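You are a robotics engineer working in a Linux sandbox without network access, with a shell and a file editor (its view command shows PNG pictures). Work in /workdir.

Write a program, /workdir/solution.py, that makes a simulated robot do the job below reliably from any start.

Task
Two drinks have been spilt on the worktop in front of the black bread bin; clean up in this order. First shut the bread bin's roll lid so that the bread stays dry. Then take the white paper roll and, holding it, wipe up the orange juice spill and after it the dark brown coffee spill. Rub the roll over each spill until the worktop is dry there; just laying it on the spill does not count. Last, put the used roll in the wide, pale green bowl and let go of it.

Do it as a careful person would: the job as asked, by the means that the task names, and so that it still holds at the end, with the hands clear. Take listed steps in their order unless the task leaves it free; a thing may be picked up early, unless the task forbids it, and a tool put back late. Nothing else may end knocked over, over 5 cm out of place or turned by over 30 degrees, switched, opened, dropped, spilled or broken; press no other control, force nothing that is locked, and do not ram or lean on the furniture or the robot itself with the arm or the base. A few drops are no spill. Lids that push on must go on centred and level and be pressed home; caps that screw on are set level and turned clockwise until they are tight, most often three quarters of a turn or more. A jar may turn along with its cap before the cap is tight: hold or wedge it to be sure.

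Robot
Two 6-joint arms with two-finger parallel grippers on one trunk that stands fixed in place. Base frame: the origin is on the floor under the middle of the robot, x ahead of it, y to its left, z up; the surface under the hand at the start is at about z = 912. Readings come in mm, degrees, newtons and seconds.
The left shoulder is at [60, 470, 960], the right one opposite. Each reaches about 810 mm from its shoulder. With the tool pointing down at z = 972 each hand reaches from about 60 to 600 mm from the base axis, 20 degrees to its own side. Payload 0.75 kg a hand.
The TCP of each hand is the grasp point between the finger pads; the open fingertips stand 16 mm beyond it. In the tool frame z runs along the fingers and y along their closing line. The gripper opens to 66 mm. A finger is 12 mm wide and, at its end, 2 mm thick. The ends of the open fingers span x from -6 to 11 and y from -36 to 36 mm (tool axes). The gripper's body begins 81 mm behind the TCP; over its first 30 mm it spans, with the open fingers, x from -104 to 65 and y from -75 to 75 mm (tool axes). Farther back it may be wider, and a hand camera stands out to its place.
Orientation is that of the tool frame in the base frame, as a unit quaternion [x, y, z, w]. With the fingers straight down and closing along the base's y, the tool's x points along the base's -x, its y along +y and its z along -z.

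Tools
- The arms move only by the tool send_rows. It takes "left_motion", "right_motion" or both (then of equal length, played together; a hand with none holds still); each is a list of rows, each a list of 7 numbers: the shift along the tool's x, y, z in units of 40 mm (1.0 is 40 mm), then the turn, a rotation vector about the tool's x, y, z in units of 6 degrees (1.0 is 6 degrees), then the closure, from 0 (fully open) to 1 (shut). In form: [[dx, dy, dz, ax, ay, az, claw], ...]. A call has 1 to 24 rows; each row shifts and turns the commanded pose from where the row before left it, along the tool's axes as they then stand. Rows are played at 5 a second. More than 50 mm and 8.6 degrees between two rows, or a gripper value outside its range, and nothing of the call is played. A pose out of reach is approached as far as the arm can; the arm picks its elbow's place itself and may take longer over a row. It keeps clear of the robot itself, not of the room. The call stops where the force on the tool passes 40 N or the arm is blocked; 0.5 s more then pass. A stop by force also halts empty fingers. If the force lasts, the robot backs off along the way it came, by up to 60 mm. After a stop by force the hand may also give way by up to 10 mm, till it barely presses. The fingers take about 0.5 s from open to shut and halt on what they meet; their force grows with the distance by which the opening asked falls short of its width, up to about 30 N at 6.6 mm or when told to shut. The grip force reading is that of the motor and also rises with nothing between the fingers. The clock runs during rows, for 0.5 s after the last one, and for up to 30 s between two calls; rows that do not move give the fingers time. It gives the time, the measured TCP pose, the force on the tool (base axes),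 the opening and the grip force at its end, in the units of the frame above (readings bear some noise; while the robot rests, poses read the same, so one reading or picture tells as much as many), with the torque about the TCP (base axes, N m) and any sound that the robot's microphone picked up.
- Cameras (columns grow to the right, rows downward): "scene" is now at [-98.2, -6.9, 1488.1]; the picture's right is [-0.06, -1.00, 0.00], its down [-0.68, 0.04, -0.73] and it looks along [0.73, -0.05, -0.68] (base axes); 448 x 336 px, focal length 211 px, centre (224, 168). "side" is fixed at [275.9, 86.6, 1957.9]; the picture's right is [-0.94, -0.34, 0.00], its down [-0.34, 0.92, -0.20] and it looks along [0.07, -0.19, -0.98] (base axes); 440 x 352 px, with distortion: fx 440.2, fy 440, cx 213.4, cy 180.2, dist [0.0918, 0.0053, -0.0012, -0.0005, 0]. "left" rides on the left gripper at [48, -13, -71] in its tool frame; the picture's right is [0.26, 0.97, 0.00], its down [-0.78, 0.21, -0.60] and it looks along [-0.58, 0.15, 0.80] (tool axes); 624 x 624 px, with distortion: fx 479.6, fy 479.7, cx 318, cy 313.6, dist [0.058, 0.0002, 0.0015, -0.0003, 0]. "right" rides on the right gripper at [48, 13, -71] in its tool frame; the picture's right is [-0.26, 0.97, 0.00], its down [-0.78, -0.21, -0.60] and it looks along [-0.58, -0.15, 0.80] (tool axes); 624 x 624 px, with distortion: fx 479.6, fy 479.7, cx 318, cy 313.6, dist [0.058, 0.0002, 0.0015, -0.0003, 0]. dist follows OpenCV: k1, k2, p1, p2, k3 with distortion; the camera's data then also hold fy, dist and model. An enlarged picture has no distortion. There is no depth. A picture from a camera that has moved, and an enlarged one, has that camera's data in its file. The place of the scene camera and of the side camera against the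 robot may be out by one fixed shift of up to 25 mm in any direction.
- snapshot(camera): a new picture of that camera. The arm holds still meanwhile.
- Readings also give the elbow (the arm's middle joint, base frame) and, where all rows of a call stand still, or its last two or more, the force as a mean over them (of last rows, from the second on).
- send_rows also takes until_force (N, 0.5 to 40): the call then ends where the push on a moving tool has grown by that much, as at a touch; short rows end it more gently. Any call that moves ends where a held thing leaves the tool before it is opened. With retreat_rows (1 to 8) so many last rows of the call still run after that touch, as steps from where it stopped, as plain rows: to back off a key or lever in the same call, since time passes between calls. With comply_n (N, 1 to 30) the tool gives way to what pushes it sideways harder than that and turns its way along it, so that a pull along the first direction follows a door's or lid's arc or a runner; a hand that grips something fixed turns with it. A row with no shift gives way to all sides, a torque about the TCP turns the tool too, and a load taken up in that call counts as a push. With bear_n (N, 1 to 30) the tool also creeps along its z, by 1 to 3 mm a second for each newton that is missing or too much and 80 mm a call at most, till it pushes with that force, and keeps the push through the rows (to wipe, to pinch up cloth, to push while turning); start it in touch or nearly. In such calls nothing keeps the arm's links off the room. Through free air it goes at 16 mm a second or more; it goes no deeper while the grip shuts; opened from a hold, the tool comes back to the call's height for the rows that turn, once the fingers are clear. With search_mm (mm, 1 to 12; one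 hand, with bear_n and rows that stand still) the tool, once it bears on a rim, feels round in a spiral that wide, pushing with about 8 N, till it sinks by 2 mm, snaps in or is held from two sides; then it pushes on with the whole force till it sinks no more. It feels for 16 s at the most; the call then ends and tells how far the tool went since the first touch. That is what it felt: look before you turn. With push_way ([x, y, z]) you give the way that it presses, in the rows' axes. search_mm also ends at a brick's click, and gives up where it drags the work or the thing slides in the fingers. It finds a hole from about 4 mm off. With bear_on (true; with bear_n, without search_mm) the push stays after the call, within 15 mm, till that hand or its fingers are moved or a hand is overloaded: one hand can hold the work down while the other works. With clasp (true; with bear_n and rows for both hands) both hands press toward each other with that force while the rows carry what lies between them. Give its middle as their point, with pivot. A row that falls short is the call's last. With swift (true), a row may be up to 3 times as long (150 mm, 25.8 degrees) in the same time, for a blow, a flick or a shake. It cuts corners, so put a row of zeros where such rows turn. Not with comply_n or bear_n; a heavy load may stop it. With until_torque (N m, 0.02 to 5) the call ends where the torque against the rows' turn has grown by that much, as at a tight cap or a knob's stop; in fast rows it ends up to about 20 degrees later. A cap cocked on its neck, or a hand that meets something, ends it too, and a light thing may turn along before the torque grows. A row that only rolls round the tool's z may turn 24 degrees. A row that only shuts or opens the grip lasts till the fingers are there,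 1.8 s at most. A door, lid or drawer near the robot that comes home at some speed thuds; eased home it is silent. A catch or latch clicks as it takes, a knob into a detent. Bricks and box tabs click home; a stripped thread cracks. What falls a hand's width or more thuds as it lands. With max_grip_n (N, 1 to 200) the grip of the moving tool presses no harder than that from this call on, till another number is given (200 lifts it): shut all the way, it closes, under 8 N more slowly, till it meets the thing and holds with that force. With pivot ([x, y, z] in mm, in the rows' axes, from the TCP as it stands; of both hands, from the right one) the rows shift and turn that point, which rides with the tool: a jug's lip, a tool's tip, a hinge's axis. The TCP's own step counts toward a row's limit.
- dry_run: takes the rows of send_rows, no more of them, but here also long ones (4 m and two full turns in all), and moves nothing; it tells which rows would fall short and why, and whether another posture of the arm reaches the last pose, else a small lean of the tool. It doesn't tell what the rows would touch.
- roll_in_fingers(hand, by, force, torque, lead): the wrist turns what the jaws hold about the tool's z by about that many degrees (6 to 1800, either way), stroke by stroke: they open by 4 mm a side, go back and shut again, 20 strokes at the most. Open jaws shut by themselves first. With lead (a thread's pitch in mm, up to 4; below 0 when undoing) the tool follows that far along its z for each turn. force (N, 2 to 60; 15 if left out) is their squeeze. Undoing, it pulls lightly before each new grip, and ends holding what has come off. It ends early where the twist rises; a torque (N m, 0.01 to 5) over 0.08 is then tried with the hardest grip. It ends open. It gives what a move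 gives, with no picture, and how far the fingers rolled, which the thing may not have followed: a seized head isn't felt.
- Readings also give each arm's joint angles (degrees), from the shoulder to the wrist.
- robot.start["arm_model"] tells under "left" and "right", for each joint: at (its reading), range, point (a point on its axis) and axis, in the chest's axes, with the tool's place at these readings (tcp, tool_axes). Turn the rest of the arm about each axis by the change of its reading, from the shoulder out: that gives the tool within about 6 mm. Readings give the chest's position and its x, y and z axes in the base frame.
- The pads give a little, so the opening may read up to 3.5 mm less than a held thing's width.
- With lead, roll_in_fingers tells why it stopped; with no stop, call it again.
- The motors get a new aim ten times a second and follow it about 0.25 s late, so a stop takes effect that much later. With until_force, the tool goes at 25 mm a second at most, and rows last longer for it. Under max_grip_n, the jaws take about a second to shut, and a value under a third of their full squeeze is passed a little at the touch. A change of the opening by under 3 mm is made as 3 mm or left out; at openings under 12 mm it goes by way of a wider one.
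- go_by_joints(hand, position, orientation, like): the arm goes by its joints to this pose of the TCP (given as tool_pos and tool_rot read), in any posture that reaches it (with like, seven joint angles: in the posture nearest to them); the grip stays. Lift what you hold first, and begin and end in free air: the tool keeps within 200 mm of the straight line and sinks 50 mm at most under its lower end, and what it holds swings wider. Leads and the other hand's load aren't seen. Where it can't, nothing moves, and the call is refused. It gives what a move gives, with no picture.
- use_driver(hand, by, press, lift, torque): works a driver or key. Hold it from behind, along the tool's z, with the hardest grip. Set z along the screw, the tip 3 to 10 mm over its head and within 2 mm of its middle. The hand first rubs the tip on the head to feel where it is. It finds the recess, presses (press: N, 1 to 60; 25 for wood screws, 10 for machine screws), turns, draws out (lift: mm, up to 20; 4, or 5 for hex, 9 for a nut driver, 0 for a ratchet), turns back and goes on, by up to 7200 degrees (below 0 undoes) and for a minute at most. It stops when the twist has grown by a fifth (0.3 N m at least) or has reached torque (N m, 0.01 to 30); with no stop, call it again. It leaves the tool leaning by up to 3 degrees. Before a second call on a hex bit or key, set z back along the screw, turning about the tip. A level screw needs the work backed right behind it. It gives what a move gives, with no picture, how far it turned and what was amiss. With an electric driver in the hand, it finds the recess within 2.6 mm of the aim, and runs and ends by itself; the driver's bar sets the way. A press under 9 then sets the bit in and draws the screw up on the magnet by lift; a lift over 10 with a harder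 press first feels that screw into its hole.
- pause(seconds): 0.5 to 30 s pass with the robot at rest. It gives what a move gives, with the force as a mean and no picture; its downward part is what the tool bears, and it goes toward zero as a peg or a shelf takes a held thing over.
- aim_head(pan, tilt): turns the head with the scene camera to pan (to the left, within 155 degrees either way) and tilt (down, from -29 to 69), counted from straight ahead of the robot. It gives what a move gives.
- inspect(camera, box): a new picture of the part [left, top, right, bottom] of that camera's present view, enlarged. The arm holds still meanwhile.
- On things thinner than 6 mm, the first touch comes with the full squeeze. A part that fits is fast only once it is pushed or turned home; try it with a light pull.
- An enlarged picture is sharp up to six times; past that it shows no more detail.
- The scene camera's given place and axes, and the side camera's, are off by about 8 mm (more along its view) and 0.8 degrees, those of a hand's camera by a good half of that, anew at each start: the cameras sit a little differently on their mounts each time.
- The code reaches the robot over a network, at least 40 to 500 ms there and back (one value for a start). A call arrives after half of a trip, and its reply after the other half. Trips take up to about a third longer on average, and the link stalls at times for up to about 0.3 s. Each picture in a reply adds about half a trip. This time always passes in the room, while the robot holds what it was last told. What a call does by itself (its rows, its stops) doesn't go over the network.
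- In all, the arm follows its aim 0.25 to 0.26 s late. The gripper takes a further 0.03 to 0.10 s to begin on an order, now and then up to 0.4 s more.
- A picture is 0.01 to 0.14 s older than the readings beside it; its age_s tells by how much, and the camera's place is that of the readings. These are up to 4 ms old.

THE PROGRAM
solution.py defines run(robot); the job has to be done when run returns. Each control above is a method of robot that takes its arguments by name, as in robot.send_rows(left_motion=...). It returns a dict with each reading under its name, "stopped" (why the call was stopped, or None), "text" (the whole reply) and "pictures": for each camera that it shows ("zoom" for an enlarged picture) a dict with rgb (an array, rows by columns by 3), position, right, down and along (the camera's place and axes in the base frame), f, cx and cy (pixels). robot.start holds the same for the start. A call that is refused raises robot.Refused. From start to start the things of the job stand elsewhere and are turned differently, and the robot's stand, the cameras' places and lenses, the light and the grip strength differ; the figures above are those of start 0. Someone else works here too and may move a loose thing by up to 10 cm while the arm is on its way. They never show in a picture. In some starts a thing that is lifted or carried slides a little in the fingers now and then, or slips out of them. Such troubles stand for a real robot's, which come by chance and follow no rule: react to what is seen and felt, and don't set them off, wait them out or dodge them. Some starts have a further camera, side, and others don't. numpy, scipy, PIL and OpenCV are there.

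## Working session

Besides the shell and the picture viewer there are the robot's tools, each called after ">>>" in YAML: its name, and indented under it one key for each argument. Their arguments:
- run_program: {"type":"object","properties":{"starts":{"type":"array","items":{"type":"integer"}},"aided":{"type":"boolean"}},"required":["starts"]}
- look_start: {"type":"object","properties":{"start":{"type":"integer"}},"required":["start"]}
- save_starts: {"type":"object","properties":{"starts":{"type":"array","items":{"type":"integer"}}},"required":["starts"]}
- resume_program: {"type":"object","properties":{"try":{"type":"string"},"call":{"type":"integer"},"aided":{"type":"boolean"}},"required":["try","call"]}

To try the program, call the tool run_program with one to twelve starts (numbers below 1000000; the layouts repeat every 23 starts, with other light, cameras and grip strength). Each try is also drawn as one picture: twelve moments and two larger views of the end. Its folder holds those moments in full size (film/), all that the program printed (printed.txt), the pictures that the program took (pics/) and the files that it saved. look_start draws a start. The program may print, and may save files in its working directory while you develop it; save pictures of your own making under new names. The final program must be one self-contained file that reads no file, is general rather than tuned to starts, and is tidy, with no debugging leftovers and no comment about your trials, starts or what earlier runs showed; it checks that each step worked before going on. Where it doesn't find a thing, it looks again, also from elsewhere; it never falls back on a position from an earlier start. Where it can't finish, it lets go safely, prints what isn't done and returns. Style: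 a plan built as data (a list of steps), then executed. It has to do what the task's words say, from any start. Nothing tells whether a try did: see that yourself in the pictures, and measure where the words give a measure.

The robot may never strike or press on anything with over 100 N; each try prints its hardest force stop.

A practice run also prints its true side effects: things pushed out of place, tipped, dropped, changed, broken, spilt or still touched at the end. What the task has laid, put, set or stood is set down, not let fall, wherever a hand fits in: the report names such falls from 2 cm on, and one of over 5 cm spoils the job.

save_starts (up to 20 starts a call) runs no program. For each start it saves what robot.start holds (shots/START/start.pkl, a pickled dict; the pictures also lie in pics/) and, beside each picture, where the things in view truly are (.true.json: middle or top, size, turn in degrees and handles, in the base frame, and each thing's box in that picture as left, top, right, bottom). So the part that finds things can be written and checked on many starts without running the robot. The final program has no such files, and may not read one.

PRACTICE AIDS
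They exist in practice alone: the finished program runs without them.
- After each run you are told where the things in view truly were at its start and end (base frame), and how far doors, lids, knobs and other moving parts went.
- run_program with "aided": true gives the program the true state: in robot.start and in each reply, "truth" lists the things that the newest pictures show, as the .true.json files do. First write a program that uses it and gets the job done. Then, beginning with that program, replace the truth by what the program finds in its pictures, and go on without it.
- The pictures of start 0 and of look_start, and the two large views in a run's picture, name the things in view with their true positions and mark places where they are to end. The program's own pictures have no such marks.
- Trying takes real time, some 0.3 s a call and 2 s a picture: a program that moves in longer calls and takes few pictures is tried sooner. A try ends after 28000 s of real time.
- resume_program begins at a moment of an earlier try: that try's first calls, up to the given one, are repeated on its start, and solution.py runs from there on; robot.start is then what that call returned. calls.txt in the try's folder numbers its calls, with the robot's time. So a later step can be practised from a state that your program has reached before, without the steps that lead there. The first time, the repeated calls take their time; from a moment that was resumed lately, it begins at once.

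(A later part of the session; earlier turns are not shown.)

>>> run_program:
  starts: [4,7,8,15,16,18,33,35]
  aided: true

```text
start 4: the program ran to its end; ended at 32 s after 26 calls; force stops 0; side effects: toilet roll4 was laid on the spill, not wiped over it; picture: runs/011_start4/film.png
truly, at the start (base frame, mm): bread bin roll middle [772.0, -225.0, 1076.0], turned to 48.0 degrees (shut 0.0, open 68.0); toilet roll middle [394.0, -9.0, 962.0], turned 149.0 degrees; pasta bowl4 top [340.0, -220.0, 919.0], turned 0.0 degrees; checked tea towel middle [368.0, 340.0, 982.0], its own corners [[377.0, 214.0, 931.0], [393.0, 426.0, 920.0], [349.0, 465.0, 969.0], [361.0, 234.0, 941.0]], 25% lying open; pasta bowl middle [340.0, -220.0, 935.0], turned 0.0 degrees; food tub middle [485.0, 413.0, 978.0], turned 0.0 degrees; food tub middle [485.0, 415.0, 961.0], turned 0.0 degrees; glass middle [538.0, 253.0, 978.0], turned 0.0 degrees; dish rack middle [577.0, 345.0, 976.0], turned 0.0 degrees; dish brush middle [677.0, 595.0, 1030.0], turned 1.0 degrees; mixing bowl middle [650.0, 417.0, 983.0], turned 0.0 degrees; washing machine power button middle [249.0, -339.0, 776.0], slid to -0.0 (shut 0.0, open 2.0); washing machine start button middle [249.0, -394.0, 776.0], slid to -0.0 (shut 0.0, open 2.0); bottle brush middle [720.0, 553.0, 1032.0], turned 0.0 degrees
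truly, at the end (base frame, mm): bread bin roll middle [674.0, -225.0, 1037.0], turned to -0.0 degrees (shut 0.0, open 68.0); toilet roll middle [394.0, -9.0, 962.0], turned 149.0 degrees; pasta bowl4 top [340.0, -220.0, 919.0], turned 0.0 degrees; pasta bowl middle [340.0, -220.0, 935.0], turned 0.0 degrees; checked tea towel middle [368.0, 340.0, 982.0], its own corners [[377.0, 214.0, 931.0], [393.0, 426.0, 920.0], [349.0, 465.0, 969.0], [361.0, 234.0, 941.0]], 25% lying open; food tub middle [485.0, 413.0, 978.0], turned 0.0 degrees; food tub middle [485.0, 415.0, 961.0], turned 0.0 degrees; washing machine soap drawer middle [332.0, 52.0, 770.0], slid to 0.0 (shut 0.0, open 200.0); washing machine program dial middle [241.0, -116.0, 776.0], turned to -0.0 degrees (shut 0.0, open 315.0); glass middle [538.0, 253.0, 978.0], turned 0.0 degrees; slice of bread middle [742.0, -145.0, 925.0]; dish rack middle [577.0, 345.0, 976.0], turned 0.0 degrees; dish brush middle [677.0, 595.0, 1030.0], turned 1.0 degrees; mixing bowl middle [650.0, 417.0, 983.0], turned 0.0 degrees; bread bin middle [743.0, -225.0, 1005.0], turned -90.0 degrees; bowl middle [650.0, 272.0, 964.0], turned 0.0 degrees
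truly, parts that move: bread bin roll turns from 0 (shut) to 68 (open) degrees: 48 at the start, -0 to 48.6 on the way, -0 at the end; washing machine power button slides from 0 (shut) to 2 (open) mm: -0 at the start, -0 to -0 on the way, -0 at the end; washing machine start button slides from 0 (shut) to 2 (open) mm: -0 at the start, -0 to -0 on the way, -0 at the end; oven function knob turns from 0 (shut) to 270 (open) degrees: 0 at the start, 0 to 0 on the way, 0 at the end; right wall socket switch turns from -7 (shut) to 7 (open) degrees: 7 at the start, 7 to 7 on the way, 7 at the end; left wall socket switch turns from -7 (shut) to 7 (open) degrees: 7 at the start, 7 to 7 on the way, 7 at the end; washing machine program dial turns from 0 (shut) to 315 (open) degrees: -0 at the start, -0 to -0 on the way, -0 at the end; washing machine soap drawer slides from 0 (shut) to 200 (open) mm: 0 at the start, 0 to 0 on the way, 0 at the end

start 7: the program ran to its end; ended at 35 s after 26 calls; force stops 0; side effects: toilet roll4 was laid on the spill, not wiped over it; picture: runs/011_start7/film.png
truly, at the start (base frame, mm): bread bin roll middle [772.0, -225.0, 1076.0], turned to 48.0 degrees (shut 0.0, open 68.0); toilet roll middle [428.0, 3.0, 964.0], turned 87.0 degrees; pasta bowl4 top [340.0, -220.0, 919.0], turned 0.0 degrees; checked tea towel middle [368.0, 340.0, 982.0], its own corners [[377.0, 214.0, 931.0], [393.0, 426.0, 920.0], [349.0, 465.0, 969.0], [361.0, 234.0, 941.0]], 25% lying open; pasta bowl middle [340.0, -220.0, 935.0], turned 0.0 degrees; food tub middle [485.0, 413.0, 978.0], turned 0.0 degrees; food tub middle [485.0, 415.0, 961.0], turned 0.0 degrees; glass middle [538.0, 253.0, 978.0], turned 0.0 degrees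; dish rack middle [577.0, 345.0, 976.0], turned 0.0 degrees; dish brush middle [677.0, 595.0, 1030.0], turned 1.0 degrees; mixing bowl middle [650.0, 417.0, 983.0], turned 0.0 degrees; washing machine start button middle [249.0, -394.0, 776.0], slid to -0.0 (shut 0.0, open 2.0); bottle brush middle [720.0, 553.0, 1032.0], turned 0.0 degrees
truly, at the end (base frame, mm): bread bin roll middle [670.0, -225.0, 1037.0], turned to -0.0 degrees (shut 0.0, open 68.0); toilet roll middle [428.0, 3.0, 964.0], turned 87.0 degrees; pasta bowl4 top [340.0, -220.0, 919.0], turned 0.0 degrees; pasta bowl middle [340.0, -220.0, 935.0], turned 0.0 degrees; checked tea towel middle [368.0, 340.0, 982.0], its own corners [[377.0, 214.0, 931.0], [393.0, 426.0, 920.0], [349.0, 465.0, 969.0], [361.0, 234.0, 941.0]], 25% lying open; food tub middle [485.0, 413.0, 978.0], turned 0.0 degrees; food tub middle [485.0, 415.0, 961.0], turned 0.0 degrees; washing machine soap drawer middle [332.0, 52.0, 770.0], slid to 0.0 (shut 0.0, open 200.0); glass middle [538.0, 253.0, 978.0], turned 0.0 degrees; washing machine program dial middle [241.0, -116.0, 776.0], turned to -0.0 degrees (shut 0.0, open 315.0); slice of bread middle [739.0, -145.0, 925.0]; bowl middle [650.0, 272.0, 964.0], turned 0.0 degrees; dish rack middle [577.0, 345.0, 976.0], turned 0.0 degrees; bread bin middle [739.0, -225.0, 1005.0], turned -90.0 degrees; dish brush middle [677.0, 595.0, 1030.0], turned 1.0 degrees; mixing bowl middle [650.0, 417.0, 983.0], turned 0.0 degrees
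truly, parts that move: bread bin roll turns from 0 (shut) to 68 (open) degrees: 48 at the start, -0 to 48 on the way, -0 at the end; washing machine start button slides from 0 (shut) to 2 (open) mm: -0 at the start, -0 to -0 on the way, -0 at the end; oven function knob turns from 0 (shut) to 270 (open) degrees: 0 at the start, 0 to 0 on the way, 0 at the end; washing machine power button slides from 0 (shut) to 2 (open) mm: -0 at the start, -0 to -0 on the way, -0 at the end; right wall socket switch turns from -7 (shut) to 7 (open) degrees: 7 at the start, 7 to 7 on the way, 7 at the end; left wall socket switch turns from -7 (shut) to 7 (open) degrees: 7 at the start, 7 to 7 on the way, 7 at the end; washing machine program dial turns from 0 (shut) to 315 (open) degrees: -0 at the start, -0 to -0 on the way, -0 at the end; washing machine soap drawer slides from 0 (shut) to 200 (open) mm: 0 at the start, 0 to 0 on the way, 0 at the end

start 8: the program ran to its end; ended at 33 s after 26 calls; force stops 0; side effects: toilet roll4 was laid on the spill, not wiped over it; picture: runs/011_start8/film.png
truly, at the start (base frame, mm): bread bin roll middle [822.0, -175.0, 1076.0], turned to 48.0 degrees (shut 0.0, open 68.0); toilet roll middle [362.0, 62.0, 962.0], turned 86.0 degrees; pasta bowl4 top [390.0, -170.0, 919.0], turned 0.0 degrees; checked tea towel middle [418.0, 390.0, 982.0], its own corners [[427.0, 264.0, 931.0], [443.0, 476.0, 920.0], [399.0, 515.0, 969.0], [411.0, 284.0, 941.0]], 25% lying open; pasta bowl middle [390.0, -170.0, 935.0], turned 0.0 degrees; food tub middle [535.0, 463.0, 978.0], turned 0.0 degrees; food tub middle [535.0, 465.0, 961.0], turned 0.0 degrees; glass middle [588.0, 303.0, 978.0], turned 0.0 degrees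; washing machine power button middle [299.0, -289.0, 776.0], slid to -0.0 (shut 0.0, open 2.0); dish rack middle [627.0, 395.0, 976.0], turned 0.0 degrees; washing machine program dial middle [291.0, -66.0, 776.0], turned to -0.0 degrees (shut 0.0, open 315.0); washing machine start button middle [299.0, -344.0, 776.0], slid to -0.0 (shut 0.0, open 2.0); mixing bowl middle [700.0, 467.0, 983.0], turned 0.0 degrees
truly, at the end (base frame, mm): bread bin roll middle [720.0, -175.0, 1037.0], turned to -0.0 degrees (shut 0.0, open 68.0); toilet roll middle [362.0, 62.0, 962.0], turned 86.0 degrees; pasta bowl4 top [390.0, -170.0, 919.0], turned 0.0 degrees; pasta bowl middle [390.0, -170.0, 935.0], turned 0.0 degrees; checked tea towel middle [418.0, 390.0, 982.0], its own corners [[427.0, 264.0, 931.0], [443.0, 476.0, 920.0], [399.0, 515.0, 969.0], [411.0, 284.0, 941.0]], 25% lying open; washing machine program dial middle [291.0, -66.0, 776.0], turned to -0.0 degrees (shut 0.0, open 315.0); washing machine soap drawer middle [382.0, 102.0, 770.0], slid to 0.0 (shut 0.0, open 200.0); food tub middle [535.0, 463.0, 978.0], turned 0.0 degrees; food tub middle [535.0, 465.0, 961.0], turned 0.0 degrees; glass middle [588.0, 303.0, 978.0], turned 0.0 degrees; dish rack middle [627.0, 395.0, 976.0], turned 0.0 degrees; mixing bowl middle [700.0, 467.0, 983.0], turned 0.0 degrees
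truly, parts that move: bread bin roll turns from 0 (shut) to 68 (open) degrees: 48 at the start, -0 to 48 on the way, -0 at the end; washing machine power button slides from 0 (shut) to 2 (open) mm: -0 at the start, -0 to -0 on the way, -0 at the end; washing machine program dial turns from 0 (shut) to 315 (open) degrees: -0 at the start, -0 to -0 on the way, -0 at the end; washing machine start button slides from 0 (shut) to 2 (open) mm: -0 at the start, -0 to -0 on the way, -0 at the end; oven function knob turns from 0 (shut) to 270 (open) degrees: 0 at the start, 0 to 0 on the way, 0 at the end; right wall socket switch turns from -7 (shut) to 7 (open) degrees: 7 at the start, 7 to 7 on the way, 7 at the end; left wall socket switch turns from -7 (shut) to 7 (open) degrees: 7 at the start, 7 to 7 on the way, 7 at the end; washing machine soap drawer slides from 0 (shut) to 200 (open) mm: 0 at the start, 0 to 0 on the way, 0 at the end

start 15: the program ran to its end; ended at 39 s after 26 calls; force stops 0; side effects: toilet roll4 was laid on the spill, not wiped over it; picture: runs/011_start15/film.png
truly, at the start (base frame, mm): bread bin roll middle [772.0, -175.0, 1076.0], turned to 48.0 degrees (shut 0.0, open 68.0); toilet roll middle [477.0, 29.0, 962.0], turned 103.0 degrees; pasta bowl4 top [340.0, -170.0, 919.0], turned 0.0 degrees; checked tea towel middle [368.0, 390.0, 982.0], its own corners [[377.0, 264.0, 931.0], [393.0, 476.0, 920.0], [349.0, 515.0, 969.0], [361.0, 284.0, 941.0]], 25% lying open; pasta bowl middle [340.0, -170.0, 935.0], turned 0.0 degrees; food tub middle [485.0, 463.0, 978.0], turned 0.0 degrees; food tub middle [485.0, 465.0, 961.0], turned 0.0 degrees; glass middle [538.0, 303.0, 978.0], turned 0.0 degrees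; dish rack middle [577.0, 395.0, 976.0], turned 0.0 degrees; mixing bowl middle [650.0, 467.0, 983.0], turned 0.0 degrees; dish brush middle [677.0, 645.0, 1030.0], turned 1.0 degrees; washing machine start button middle [249.0, -344.0, 776.0], slid to -0.0 (shut 0.0, open 2.0); bowl middle [650.0, 322.0, 964.0], turned 0.0 degrees; washing machine program dial middle [241.0, -66.0, 776.0], turned to -0.0 degrees (shut 0.0, open 315.0)
truly, at the end (base frame, mm): bread bin roll middle [670.0, -175.0, 1037.0], turned to -0.0 degrees (shut 0.0, open 68.0); toilet roll middle [477.0, 29.0, 962.0], turned 103.0 degrees; pasta bowl4 top [340.0, -170.0, 919.0], turned 0.0 degrees; checked tea towel middle [368.0, 390.0, 982.0], its own corners [[377.0, 264.0, 931.0], [393.0, 476.0, 920.0], [349.0, 515.0, 969.0], [361.0, 284.0, 941.0]], 25% lying open; pasta bowl middle [340.0, -170.0, 935.0], turned 0.0 degrees; food tub middle [485.0, 463.0, 978.0], turned 0.0 degrees; food tub middle [485.0, 465.0, 961.0], turned 0.0 degrees; slice of bread middle [739.0, -95.0, 925.0]; glass middle [538.0, 303.0, 978.0], turned 0.0 degrees; washing machine soap drawer middle [332.0, 102.0, 770.0], slid to 0.0 (shut 0.0, open 200.0); bread bin middle [739.0, -175.0, 1005.0], turned -90.0 degrees; washing machine program dial middle [241.0, -66.0, 776.0], turned to -0.0 degrees (shut 0.0, open 315.0); slice of bread middle [739.0, -235.0, 925.0]; bowl middle [650.0, 322.0, 964.0], turned 0.0 degrees; dish rack middle [577.0, 395.0, 976.0], turned 0.0 degrees; mixing bowl middle [650.0, 467.0, 983.0], turned 0.0 degrees
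truly, parts that move: bread bin roll turns from 0 (shut) to 68 (open) degrees: 48 at the start, -0 to 48 on the way, -0 at the end; washing machine start button slides from 0 (shut) to 2 (open) mm: -0 at the start, -0 to -0 on the way, -0 at the end; washing machine program dial turns from 0 (shut) to 315 (open) degrees: -0 at the start, -0 to -0 on the way, -0 at the end; oven function knob turns from 0 (shut) to 270 (open) degrees: 0 at the start, 0 to 0 on the way, 0 at the end; right wall socket switch turns from -7 (shut) to 7 (open) degrees: 7 at the start, 7 to 7 on the way, 7 at the end; left wall socket switch turns from -7 (shut) to 7 (open) degrees: 7 at the start, 7 to 7 on the way, 7 at the end; washing machine soap drawer slides from 0 (shut) to 200 (open) mm: 0 at the start, 0 to 0 on the way, 0 at the end

start 16: the program ran to its end; ended at 37 s after 26 calls; force stops 0; side effects: toilet roll4 was laid on the spill, not wiped over it; picture: runs/011_start16/film.png
truly, at the start (base frame, mm): bread bin roll middle [822.0, -175.0, 1076.0], turned to 48.0 degrees (shut 0.0, open 68.0); toilet roll middle [506.0, 14.0, 962.0], turned 111.0 degrees; pasta bowl4 top [396.0, -179.0, 919.0], turned -94.0 degrees; checked tea towel middle [418.0, 390.0, 982.0], its own corners [[427.0, 264.0, 931.0], [443.0, 476.0, 920.0], [399.0, 515.0, 969.0], [411.0, 284.0, 941.0]], 25% lying open; pasta bowl middle [396.0, -179.0, 935.0], turned -94.0 degrees; food tub middle [535.0, 463.0, 978.0], turned 0.0 degrees; food tub middle [535.0, 465.0, 961.0], turned 0.0 degrees; glass middle [588.0, 303.0, 978.0], turned 0.0 degrees; washing machine power button middle [299.0, -289.0, 776.0], slid to -0.0 (shut 0.0, open 2.0); dish rack middle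 [627.0, 395.0, 976.0], turned 0.0 degrees; washing machine start button middle [299.0, -344.0, 776.0], slid to -0.0 (shut 0.0, open 2.0); washing machine program dial middle [291.0, -66.0, 776.0], turned to -0.0 degrees (shut 0.0, open 315.0); mixing bowl middle [700.0, 467.0, 983.0], turned 0.0 degrees
truly, at the end (base frame, mm): bread bin roll middle [720.0, -175.0, 1037.0], turned to -0.0 degrees (shut 0.0, open 68.0); toilet roll middle [506.0, 14.0, 962.0], turned 111.0 degrees; pasta bowl4 top [396.0, -179.0, 919.0], turned -94.0 degrees; pasta bowl middle [396.0, -179.0, 935.0], turned -94.0 degrees; checked tea towel middle [418.0, 390.0, 982.0], its own corners [[427.0, 264.0, 931.0], [443.0, 476.0, 920.0], [399.0, 515.0, 969.0], [411.0, 284.0, 941.0]], 25% lying open; food tub middle [535.0, 463.0, 978.0], turned 0.0 degrees; food tub middle [535.0, 465.0, 961.0], turned 0.0 degrees; slice of bread middle [789.0, -95.0, 925.0]; washing machine soap drawer middle [382.0, 102.0, 770.0], slid to 0.0 (shut 0.0, open 200.0); glass middle [588.0, 303.0, 978.0], turned 0.0 degrees; washing machine program dial middle [291.0, -66.0, 776.0], turned to -0.0 degrees (shut 0.0, open 315.0); bread bin middle [789.0, -175.0, 1005.0], turned -90.0 degrees; slice of bread middle [789.0, -235.0, 925.0]; bowl middle [700.0, 322.0, 964.0], turned 0.0 degrees; dish rack middle [627.0, 395.0, 976.0], turned 0.0 degrees; mixing bowl middle [700.0, 467.0, 983.0], turned 0.0 degrees
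truly, parts that move: bread bin roll turns from 0 (shut) to 68 (open) degrees: 48 at the start, -0 to 48 on the way, -0 at the end; washing machine power button slides from 0 (shut) to 2 (open) mm: -0 at the start, -0 to -0 on the way, -0 at the end; washing machine start button slides from 0 (shut) to 2 (open) mm: -0 at the start, -0 to -0 on the way, -0 at the end; washing machine program dial turns from 0 (shut) to 315 (open) degrees: -0 at the start, -0 to -0 on the way, -0 at the end; oven function knob turns from 0 (shut) to 270 (open) degrees: 0 at the start, 0 to 0 on the way, 0 at the end; right wall socket switch turns from -7 (shut) to 7 (open) degrees: 7 at the start, 7 to 7 on the way, 7 at the end; left wall socket switch turns from -7 (shut) to 7 (open) degrees: 7 at the start, 7 to 7 on the way, 7 at the end; washing machine soap drawer slides from 0 (shut) to 200 (open) mm: 0 at the start, 0 to 0 on the way, 0 at the end

start 18: the program ran to its end; ended at 34 s after 26 calls; force stops 0; side effects: toilet roll4 was laid on the spill, not wiped over it; picture: runs/011_start18/film.png
truly, at the start (base frame, mm): bread bin roll middle [772.0, -175.0, 1076.0], turned to 48.0 degrees (shut 0.0, open 68.0); toilet roll middle [394.0, 36.0, 962.0], turned 13.0 degrees; pasta bowl4 top [356.0, -175.0, 919.0], turned 9.0 degrees; checked tea towel middle [368.0, 390.0, 982.0], its own corners [[377.0, 264.0, 931.0], [393.0, 476.0, 920.0], [349.0, 515.0, 969.0], [361.0, 284.0, 941.0]], 25% lying open; pasta bowl middle [356.0, -175.0, 935.0], turned 9.0 degrees; food tub middle [485.0, 463.0, 978.0], turned 0.0 degrees; food tub middle [485.0, 465.0, 961.0], turned 0.0 degrees; glass middle [538.0, 303.0, 978.0], turned 0.0 degrees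; dish rack middle [577.0, 395.0, 976.0], turned 0.0 degrees; mixing bowl middle [650.0, 467.0, 983.0], turned 0.0 degrees; washing machine power button middle [249.0, -289.0, 776.0], slid to -0.0 (shut 0.0, open 2.0); dish brush middle [677.0, 645.0, 1030.0], turned 1.0 degrees; washing machine start button middle [249.0, -344.0, 776.0], slid to -0.0 (shut 0.0, open 2.0); bowl middle [650.0, 322.0, 964.0], turned 0.0 degrees; washing machine program dial middle [241.0, -66.0, 776.0], turned to -0.0 degrees (shut 0.0, open 315.0)
truly, at the end (base frame, mm): bread bin roll middle [670.0, -175.0, 1037.0], turned to -0.0 degrees (shut 0.0, open 68.0); toilet roll middle [394.0, 36.0, 962.0], turned 13.0 degrees; pasta bowl4 top [356.0, -175.0, 919.0], turned 9.0 degrees; pasta bowl middle [356.0, -175.0, 935.0], turned 9.0 degrees; checked tea towel middle [368.0, 390.0, 982.0], its own corners [[377.0, 264.0, 931.0], [393.0, 476.0, 920.0], [349.0, 515.0, 969.0], [361.0, 284.0, 941.0]], 25% lying open; food tub middle [485.0, 463.0, 978.0], turned 0.0 degrees; food tub middle [485.0, 465.0, 961.0], turned 0.0 degrees; washing machine soap drawer middle [332.0, 102.0, 770.0], slid to 0.0 (shut 0.0, open 200.0); washing machine program dial middle [241.0, -66.0, 776.0], turned to -0.0 degrees (shut 0.0, open 315.0); glass middle [538.0, 303.0, 978.0], turned 0.0 degrees; slice of bread middle [739.0, -95.0, 925.0]; dish rack middle [577.0, 395.0, 976.0], turned 0.0 degrees; mixing bowl middle [650.0, 467.0, 983.0], turned 0.0 degrees; bread bin middle [739.0, -175.0, 1005.0], turned -90.0 degrees; bowl middle [650.0, 322.0, 964.0], turned 0.0 degrees; dish brush middle [677.0, 645.0, 1030.0], turned 1.0 degrees
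truly, parts that move: bread bin roll turns from 0 (shut) to 68 (open) degrees: 48 at the start, -0 to 48 on the way, -0 at the end; washing machine power button slides from 0 (shut) to 2 (open) mm: -0 at the start, -0 to -0 on the way, -0 at the end; washing machine start button slides from 0 (shut) to 2 (open) mm: -0 at the start, -0 to -0 on the way, -0 at the end; washing machine program dial turns from 0 (shut) to 315 (open) degrees: -0 at the start, -0 to -0 on the way, -0 at the end; oven function knob turns from 0 (shut) to 270 (open) degrees: 0 at the start, 0 to 0 on the way, 0 at the end; right wall socket switch turns from -7 (shut) to 7 (open) degrees: 7 at the start, 7 to 7 on the way, 7 at the end; left wall socket switch turns from -7 (shut) to 7 (open) degrees: 7 at the start, 7 to 7 on the way, 7 at the end; washing machine soap drawer slides from 0 (shut) to 200 (open) mm: 0 at the start, 0 to 0 on the way, 0 at the end

start 33: the program ran to its end; ended at 32 s after 26 calls; force stops 0; side effects: toilet roll4 was laid on the spill, not wiped over it; picture: runs/011_start33/film.png
truly, at the start (base frame, mm): bread bin roll middle [822.0, -175.0, 1076.0], turned to 48.0 degrees (shut 0.0, open 68.0); toilet roll middle [403.0, 39.0, 962.0], turned 38.0 degrees; pasta bowl4 top [390.0, -170.0, 919.0], turned 0.0 degrees; checked tea towel middle [418.0, 390.0, 982.0], its own corners [[427.0, 264.0, 931.0], [443.0, 476.0, 920.0], [399.0, 515.0, 969.0], [411.0, 284.0, 941.0]], 25% lying open; pasta bowl middle [390.0, -170.0, 935.0], turned 0.0 degrees; food tub middle [535.0, 463.0, 978.0], turned 0.0 degrees; food tub middle [535.0, 465.0, 961.0], turned 0.0 degrees; glass middle [588.0, 303.0, 978.0], turned 0.0 degrees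; dish rack middle [627.0, 395.0, 976.0], turned 0.0 degrees; washing machine power button middle [299.0, -289.0, 776.0], slid to -0.0 (shut 0.0, open 2.0); washing machine program dial middle [291.0, -66.0, 776.0], turned to -0.0 degrees (shut 0.0, open 315.0); washing machine start button middle [299.0, -344.0, 776.0], slid to -0.0 (shut 0.0, open 2.0); mixing bowl middle [700.0, 467.0, 983.0], turned 0.0 degrees
truly, at the end (base frame, mm): bread bin roll middle [720.0, -175.0, 1037.0], turned to -0.0 degrees (shut 0.0, open 68.0); toilet roll middle [403.0, 39.0, 962.0], turned 38.0 degrees; pasta bowl4 top [390.0, -170.0, 919.0], turned 0.0 degrees; pasta bowl middle [390.0, -170.0, 935.0], turned 0.0 degrees; checked tea towel middle [418.0, 390.0, 982.0], its own corners [[427.0, 264.0, 931.0], [443.0, 476.0, 920.0], [399.0, 515.0, 969.0], [411.0, 284.0, 941.0]], 25% lying open; food tub middle [535.0, 463.0, 978.0], turned 0.0 degrees; washing machine program dial middle [291.0, -66.0, 776.0], turned to -0.0 degrees (shut 0.0, open 315.0); washing machine soap drawer middle [382.0, 102.0, 770.0], slid to 0.0 (shut 0.0, open 200.0); food tub middle [535.0, 465.0, 961.0], turned 0.0 degrees; glass middle [588.0, 303.0, 978.0], turned 0.0 degrees; dish rack middle [627.0, 395.0, 976.0], turned 0.0 degrees; slice of bread middle [789.0, -95.0, 925.0]; mixing bowl middle [700.0, 467.0, 983.0], turned 0.0 degrees
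truly, parts that move: bread bin roll turns from 0 (shut) to 68 (open) degrees: 48 at the start, -0 to 48 on the way, -0 at the end; washing machine power button slides from 0 (shut) to 2 (open) mm: -0 at the start, -0 to -0 on the way, -0 at the end; washing machine program dial turns from 0 (shut) to 315 (open) degrees: -0 at the start, -0 to -0 on the way, -0 at the end; washing machine start button slides from 0 (shut) to 2 (open) mm: -0 at the start, -0 to -0 on the way, -0 at the end; oven function knob turns from 0 (shut) to 270 (open) degrees: 0 at the start, 0 to 0 on the way, 0 at the end; right wall socket switch turns from -7 (shut) to 7 (open) degrees: 7 at the start, 7 to 7 on the way, 7 at the end; left wall socket switch turns from -7 (shut) to 7 (open) degrees: 7 at the start, 7 to 7 on the way, 7 at the end; washing machine soap drawer slides from 0 (shut) to 200 (open) mm: 0 at the start, 0 to 0 on the way, 0 at the end

start 35: the program ran to its end; ended at 37 s after 26 calls; force stops 0; side effects: toilet roll4 was laid on the spill, not wiped over it; picture: runs/011_start35/film.png
truly, at the start (base frame, mm): bread bin roll middle [772.0, -175.0, 1076.0], turned to 48.0 degrees (shut 0.0, open 68.0); toilet roll middle [375.0, 40.0, 962.0], turned -73.0 degrees; pasta bowl4 top [340.0, -170.0, 919.0], turned 0.0 degrees; checked tea towel middle [368.0, 390.0, 982.0], its own corners [[377.0, 264.0, 931.0], [393.0, 476.0, 920.0], [349.0, 515.0, 969.0], [361.0, 284.0, 941.0]], 25% lying open; pasta bowl middle [340.0, -170.0, 935.0], turned 0.0 degrees; food tub middle [485.0, 463.0, 978.0], turned 0.0 degrees; food tub middle [485.0, 465.0, 961.0], turned 0.0 degrees; glass middle [538.0, 303.0, 978.0], turned 0.0 degrees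; dish rack middle [577.0, 395.0, 976.0], turned 0.0 degrees; mixing bowl middle [650.0, 467.0, 983.0], turned 0.0 degrees; washing machine power button middle [249.0, -289.0, 776.0], slid to -0.0 (shut 0.0, open 2.0); dish brush middle [677.0, 645.0, 1030.0], turned 1.0 degrees; washing machine start button middle [249.0, -344.0, 776.0], slid to -0.0 (shut 0.0, open 2.0); bowl middle [650.0, 322.0, 964.0], turned 0.0 degrees; washing machine program dial middle [241.0, -66.0, 776.0], turned to -0.0 degrees (shut 0.0, open 315.0)
truly, at the end (base frame, mm): bread bin roll middle [671.0, -175.0, 1037.0], turned to -0.0 degrees (shut 0.0, open 68.0); toilet roll middle [431.0, 12.0, 962.0], turned -77.0 degrees; pasta bowl4 top [340.0, -170.0, 919.0], turned 0.0 degrees; pasta bowl middle [340.0, -170.0, 935.0], turned 0.0 degrees; checked tea towel middle [368.0, 390.0, 982.0], its own corners [[377.0, 264.0, 931.0], [393.0, 476.0, 920.0], [349.0, 515.0, 969.0], [361.0, 284.0, 941.0]], 25% lying open; food tub middle [485.0, 463.0, 978.0], turned 0.0 degrees; food tub middle [485.0, 465.0, 961.0], turned 0.0 degrees; washing machine soap drawer middle [332.0, 102.0, 770.0], slid to 0.0 (shut 0.0, open 200.0); washing machine program dial middle [241.0, -66.0, 776.0], turned to -0.0 degrees (shut 0.0, open 315.0); glass middle [538.0, 303.0, 978.0], turned 0.0 degrees; dish rack middle [577.0, 395.0, 976.0], turned 0.0 degrees; slice of bread middle [740.0, -95.0, 925.0]; mixing bowl middle [650.0, 467.0, 983.0], turned 0.0 degrees; dish brush middle [677.0, 645.0, 1030.0], turned 1.0 degrees; bread bin middle [740.0, -175.0, 1005.0], turned -90.0 degrees; bowl middle [650.0, 322.0, 964.0], turned 0.0 degrees
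truly, parts that move: bread bin roll turns from 0 (shut) to 68 (open) degrees: 48 at the start, -0 to 48.9 on the way, -0 at the end; washing machine power button slides from 0 (shut) to 2 (open) mm: -0 at the start, -0 to -0 on the way, -0 at the end; washing machine start button slides from 0 (shut) to 2 (open) mm: -0 at the start, -0 to -0 on the way, -0 at the end; washing machine program dial turns from 0 (shut) to 315 (open) degrees: -0 at the start, -0 to -0 on the way, -0 at the end; oven function knob turns from 0 (shut) to 270 (open) degrees: 0 at the start, 0 to 0 on the way, 0 at the end; right wall socket switch turns from -7 (shut) to 7 (open) degrees: 7 at the start, 7 to 7 on the way, 7 at the end; left wall socket switch turns from -7 (shut) to 7 (open) degrees: 7 at the start, 7 to 7 on the way, 7 at the end; washing machine soap drawer slides from 0 (shut) to 200 (open) mm: 0 at the start, 0 to 0 on the way, 0 at the end
```

```bash
cd /workdir; ls; ls dev runs; cat dev/lib0.py; cat dev/e9.py
```

```text
dev
pics
runs
shots
solution.py
start0
dev:
e1.py
e2.py
e3.py
e4.py
e5.py
e6.py
e7.py
e8.py
e9.py
geo.py
kin.py
lib0.py
m1.png
m2.png
m3.png
mont.py
show.py
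summ.py
t1.py
t2.py
t3.py
t4.py
t5.py

runs:
003_start0
004_start1
005_start1
005_start2
005_start3
006_start1
007_start1
008_start1
009_start1
010_start1
011_start15
011_start16
011_start18
011_start33
011_start35
011_start4
011_start7
011_start8
import numpy as np, cv2, pickle, time
from scipy.spatial.transform import Rotation as Rot
np.set_printoptions(precision=1, suppress=True, linewidth=200)
def tool_R(az, tilt, roll=0):
    """az: heading of the fingers, tilt from straight down, roll about tool z"""
    R0=np.diag([-1.,1,-1])
    return Rot.from_euler('z',az,degrees=True).as_matrix()@Rot.from_euler('y',-tilt,degrees=True).as_matrix()@R0@Rot.from_euler('z',roll,degrees=True).as_matrix()
class Arm:
    def __init__(s,robot,side='right'):
        s.r=robot; s.side=side; s.last=robot.start; s.p,s.R=s.meas(); s.claw=0.; s.log=[]
    def meas(s):
        return np.array(s.last[s.side+'_tool_pos'],float), Rot.from_quat(s.last[s.side+'_tool_rot']).as_matrix()
    def rows_to(s,poses,step=30,turn=7,claw=None):
        rows=[]; p,R=s.p.copy(),s.R.copy(); c=s.claw if claw is None else claw
        for (p1,R1) in poses:
            p1=np.array(p1,float); R1=R if R1 is None else R1
            rv=Rot.from_matrix(R.T@R1).as_rotvec(degrees=True)
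            n=max(1,int(np.ceil(max(np.linalg.norm(p1-p)/step,np.linalg.norm(rv)/turn))))
            d=(p1-p)/n; dR=Rot.from_rotvec(rv/n,degrees=True).as_matrix()
            for i in range(n):
                rows.append(list(R.T@d/40)+list(rv/n/6)+[c]); p=p+d; R=R@dR
        return rows,p,R
    def go(s,poses,step=30,turn=7,claw=None,tag='',**kw):
        rows,p,R=s.rows_to(poses,step,turn,claw)
        for i in range(0,len(rows),24):
            s.last=s.r.send_rows(**{s.side+'_motion':[[float(v) for v in r] for r in rows[i:i+24]]},**kw)
            if s.last['stopped']: break
        s.p,s.R=p,R
        if claw is not None: s.claw=claw
        s.show(tag); return s.last
    def show(s,tag=''):
        p,R=s.meas(); L=s.last
        print(tag,'t',L['clock'],'cmd',s.p,'err',p-s.p,'rot err',Rot.from_matrix(R@s.R.T).as_rotvec(degrees=True),'F',L[s.side+'_wrist_force'],'gap',L[s.side+'_finger_gap'],L[s.side+'_grasp_force'],'J',L[s.side+'_joint angles'],'STOP '+str(L['stopped']) if L['stopped'] else '', 'pics',list(L.get('pictures',{})))
def truth(r,name):
    for t in r.get('truth',[]):
        if t['name']==name: return t
def extra(L):
    keys=('clock','left_','right_','chest','head')
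    return [l for l in L['text'].split('\n') if not l.startswith(keys)]
def zoom_at(robot,cam,P,half,camera='scene'):
    d=np.array(P)-cam['position']; z=d@cam['along']; u=cam['cx']+cam['f']*(d@cam['right'])/z; v=cam['cy']+cam['f']*(d@cam['down'])/z
    h,w=cam['rgb'].shape[:2]; hw=half*cam['f']/z; hh=hw*h/w
    u=np.clip(u,hw,w-hw); v=np.clip(v,hh,h-hh)
    return robot.inspect(camera=camera,box=[int(u-hw),int(v-hh),int(u+hw),int(v+hh)])
import sys
_f=open('log.txt','w')
def print(*a):
    _f.write(' '.join(str(x) for x in a)+'\n'); _f.flush()
def fl(v): return [float(x) for x in v]
def sync(a,p,R,tag='sync'):
    a.last=a.r.go_by_joints(hand=a.side,position=fl(p),orientation=fl(Rot.from_matrix(R).as_quat()),like=a.last[a.side+'_joint angles'])
    a.p,a.R=np.array(p,float),R; a.show(tag); print(extra(a.last))
def settle(a,p,R,tol=2,n=4,tag='settle'):
    for i in range(n):
        e=np.array(p)-a.meas()[0]
        if np.linalg.norm(e)<tol: break
        a.go([(a.p+e,R)],step=8,tag=tag)
def tr(r,name):
    t=truth(r,name); return None if t is None else (t['centre'],t.get('tilt'),t.get('yaw'),t.get('now'))
def run(robot):
    a=Arm(robot); D={}
    def keep(tag,r,cam='zoom'):
        D[tag]=dict(pic=r['pictures'][cam],truth=r.get('truth'),p=a.meas()[0],R=a.meas()[1],gap=a.last['right_finger_gap']); return r
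    def snap(tag): return keep(tag,robot.snapshot(camera='right'),'right')
    lid=truth(robot.start,'bread bin roll'); piv=np.array(lid['pivot']); h=np.array(lid['handles'][0])
    bowl=np.array(truth(robot.start,'pasta bowl')['centre'])
    keep('start',robot.start,'right')
    a.go([([300,-470,1190],tool_R(0,20,0))],tag='park')
    robot.aim_head(pan=-12,tilt=45)
    r=keep('wide',robot.snapshot(camera='scene'),'scene'); sc=r['pictures']['scene']
    keep('over',zoom_at(robot,sc,bowl+[110,40,0],330))
    keep('bin',zoom_at(robot,sc,h+[-30,0,-90],220))
    R=tool_R(18,62,0)
    def tcp(ang,rad,R=R): 
        return piv+[-rad*np.cos(np.radians(ang)),-10,rad*np.sin(np.radians(ang))]-R@[2.5,0,16]
    a.go([(tcp(58,170)-R[:,2]*130,R)],tag='pre'); snap('h130')
    a.go([(tcp(64,175)-R[:,2]*35,R)],tag='pre',claw=1); snap('h35')
    a.go([(tcp(68,175),R),(tcp(68,150),R)],tag='pre3',step=6); snap('h0')
    for ang in (58,48,38,28,20,12):
        r=a.go([(tcp(ang,153),R)],step=5,tag='arc%d'%ang); print(extra(r),tr(robot.snapshot(camera='right'),'bread bin roll') if ang in (48,28) else '')
        if r['stopped']: break
    a.go([(a.p+[-40,0,20],R),(a.p+[-80,0,120],R),([300,-470,1190],tool_R(0,20,0))],tag='away',claw=0)
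    r=keep('shut',zoom_at(robot,sc,h+[-30,0,-90],220)); print(tr(r,'bread bin roll'),tr(r,'bread bin'))
    roll=np.array(truth(r,'toilet roll')['centre'])+[0,0,50]
    keep('roll',zoom_at(robot,sc,roll-[0,0,40],150))
    az=np.degrees(np.arctan2(roll[1]+470,roll[0]-60))-10; R=tool_R(az,35,0)
    fin=roll-R@[2.5,33,16-23]
    for back in (120,50):
        a.go([(fin-R[:,2]*back,R)],tag='pre',step=25); r=snap('r%d'%back); print(tr(r,'toilet roll'))
    pickle.dump(D,open('data.pkl','wb'))
```

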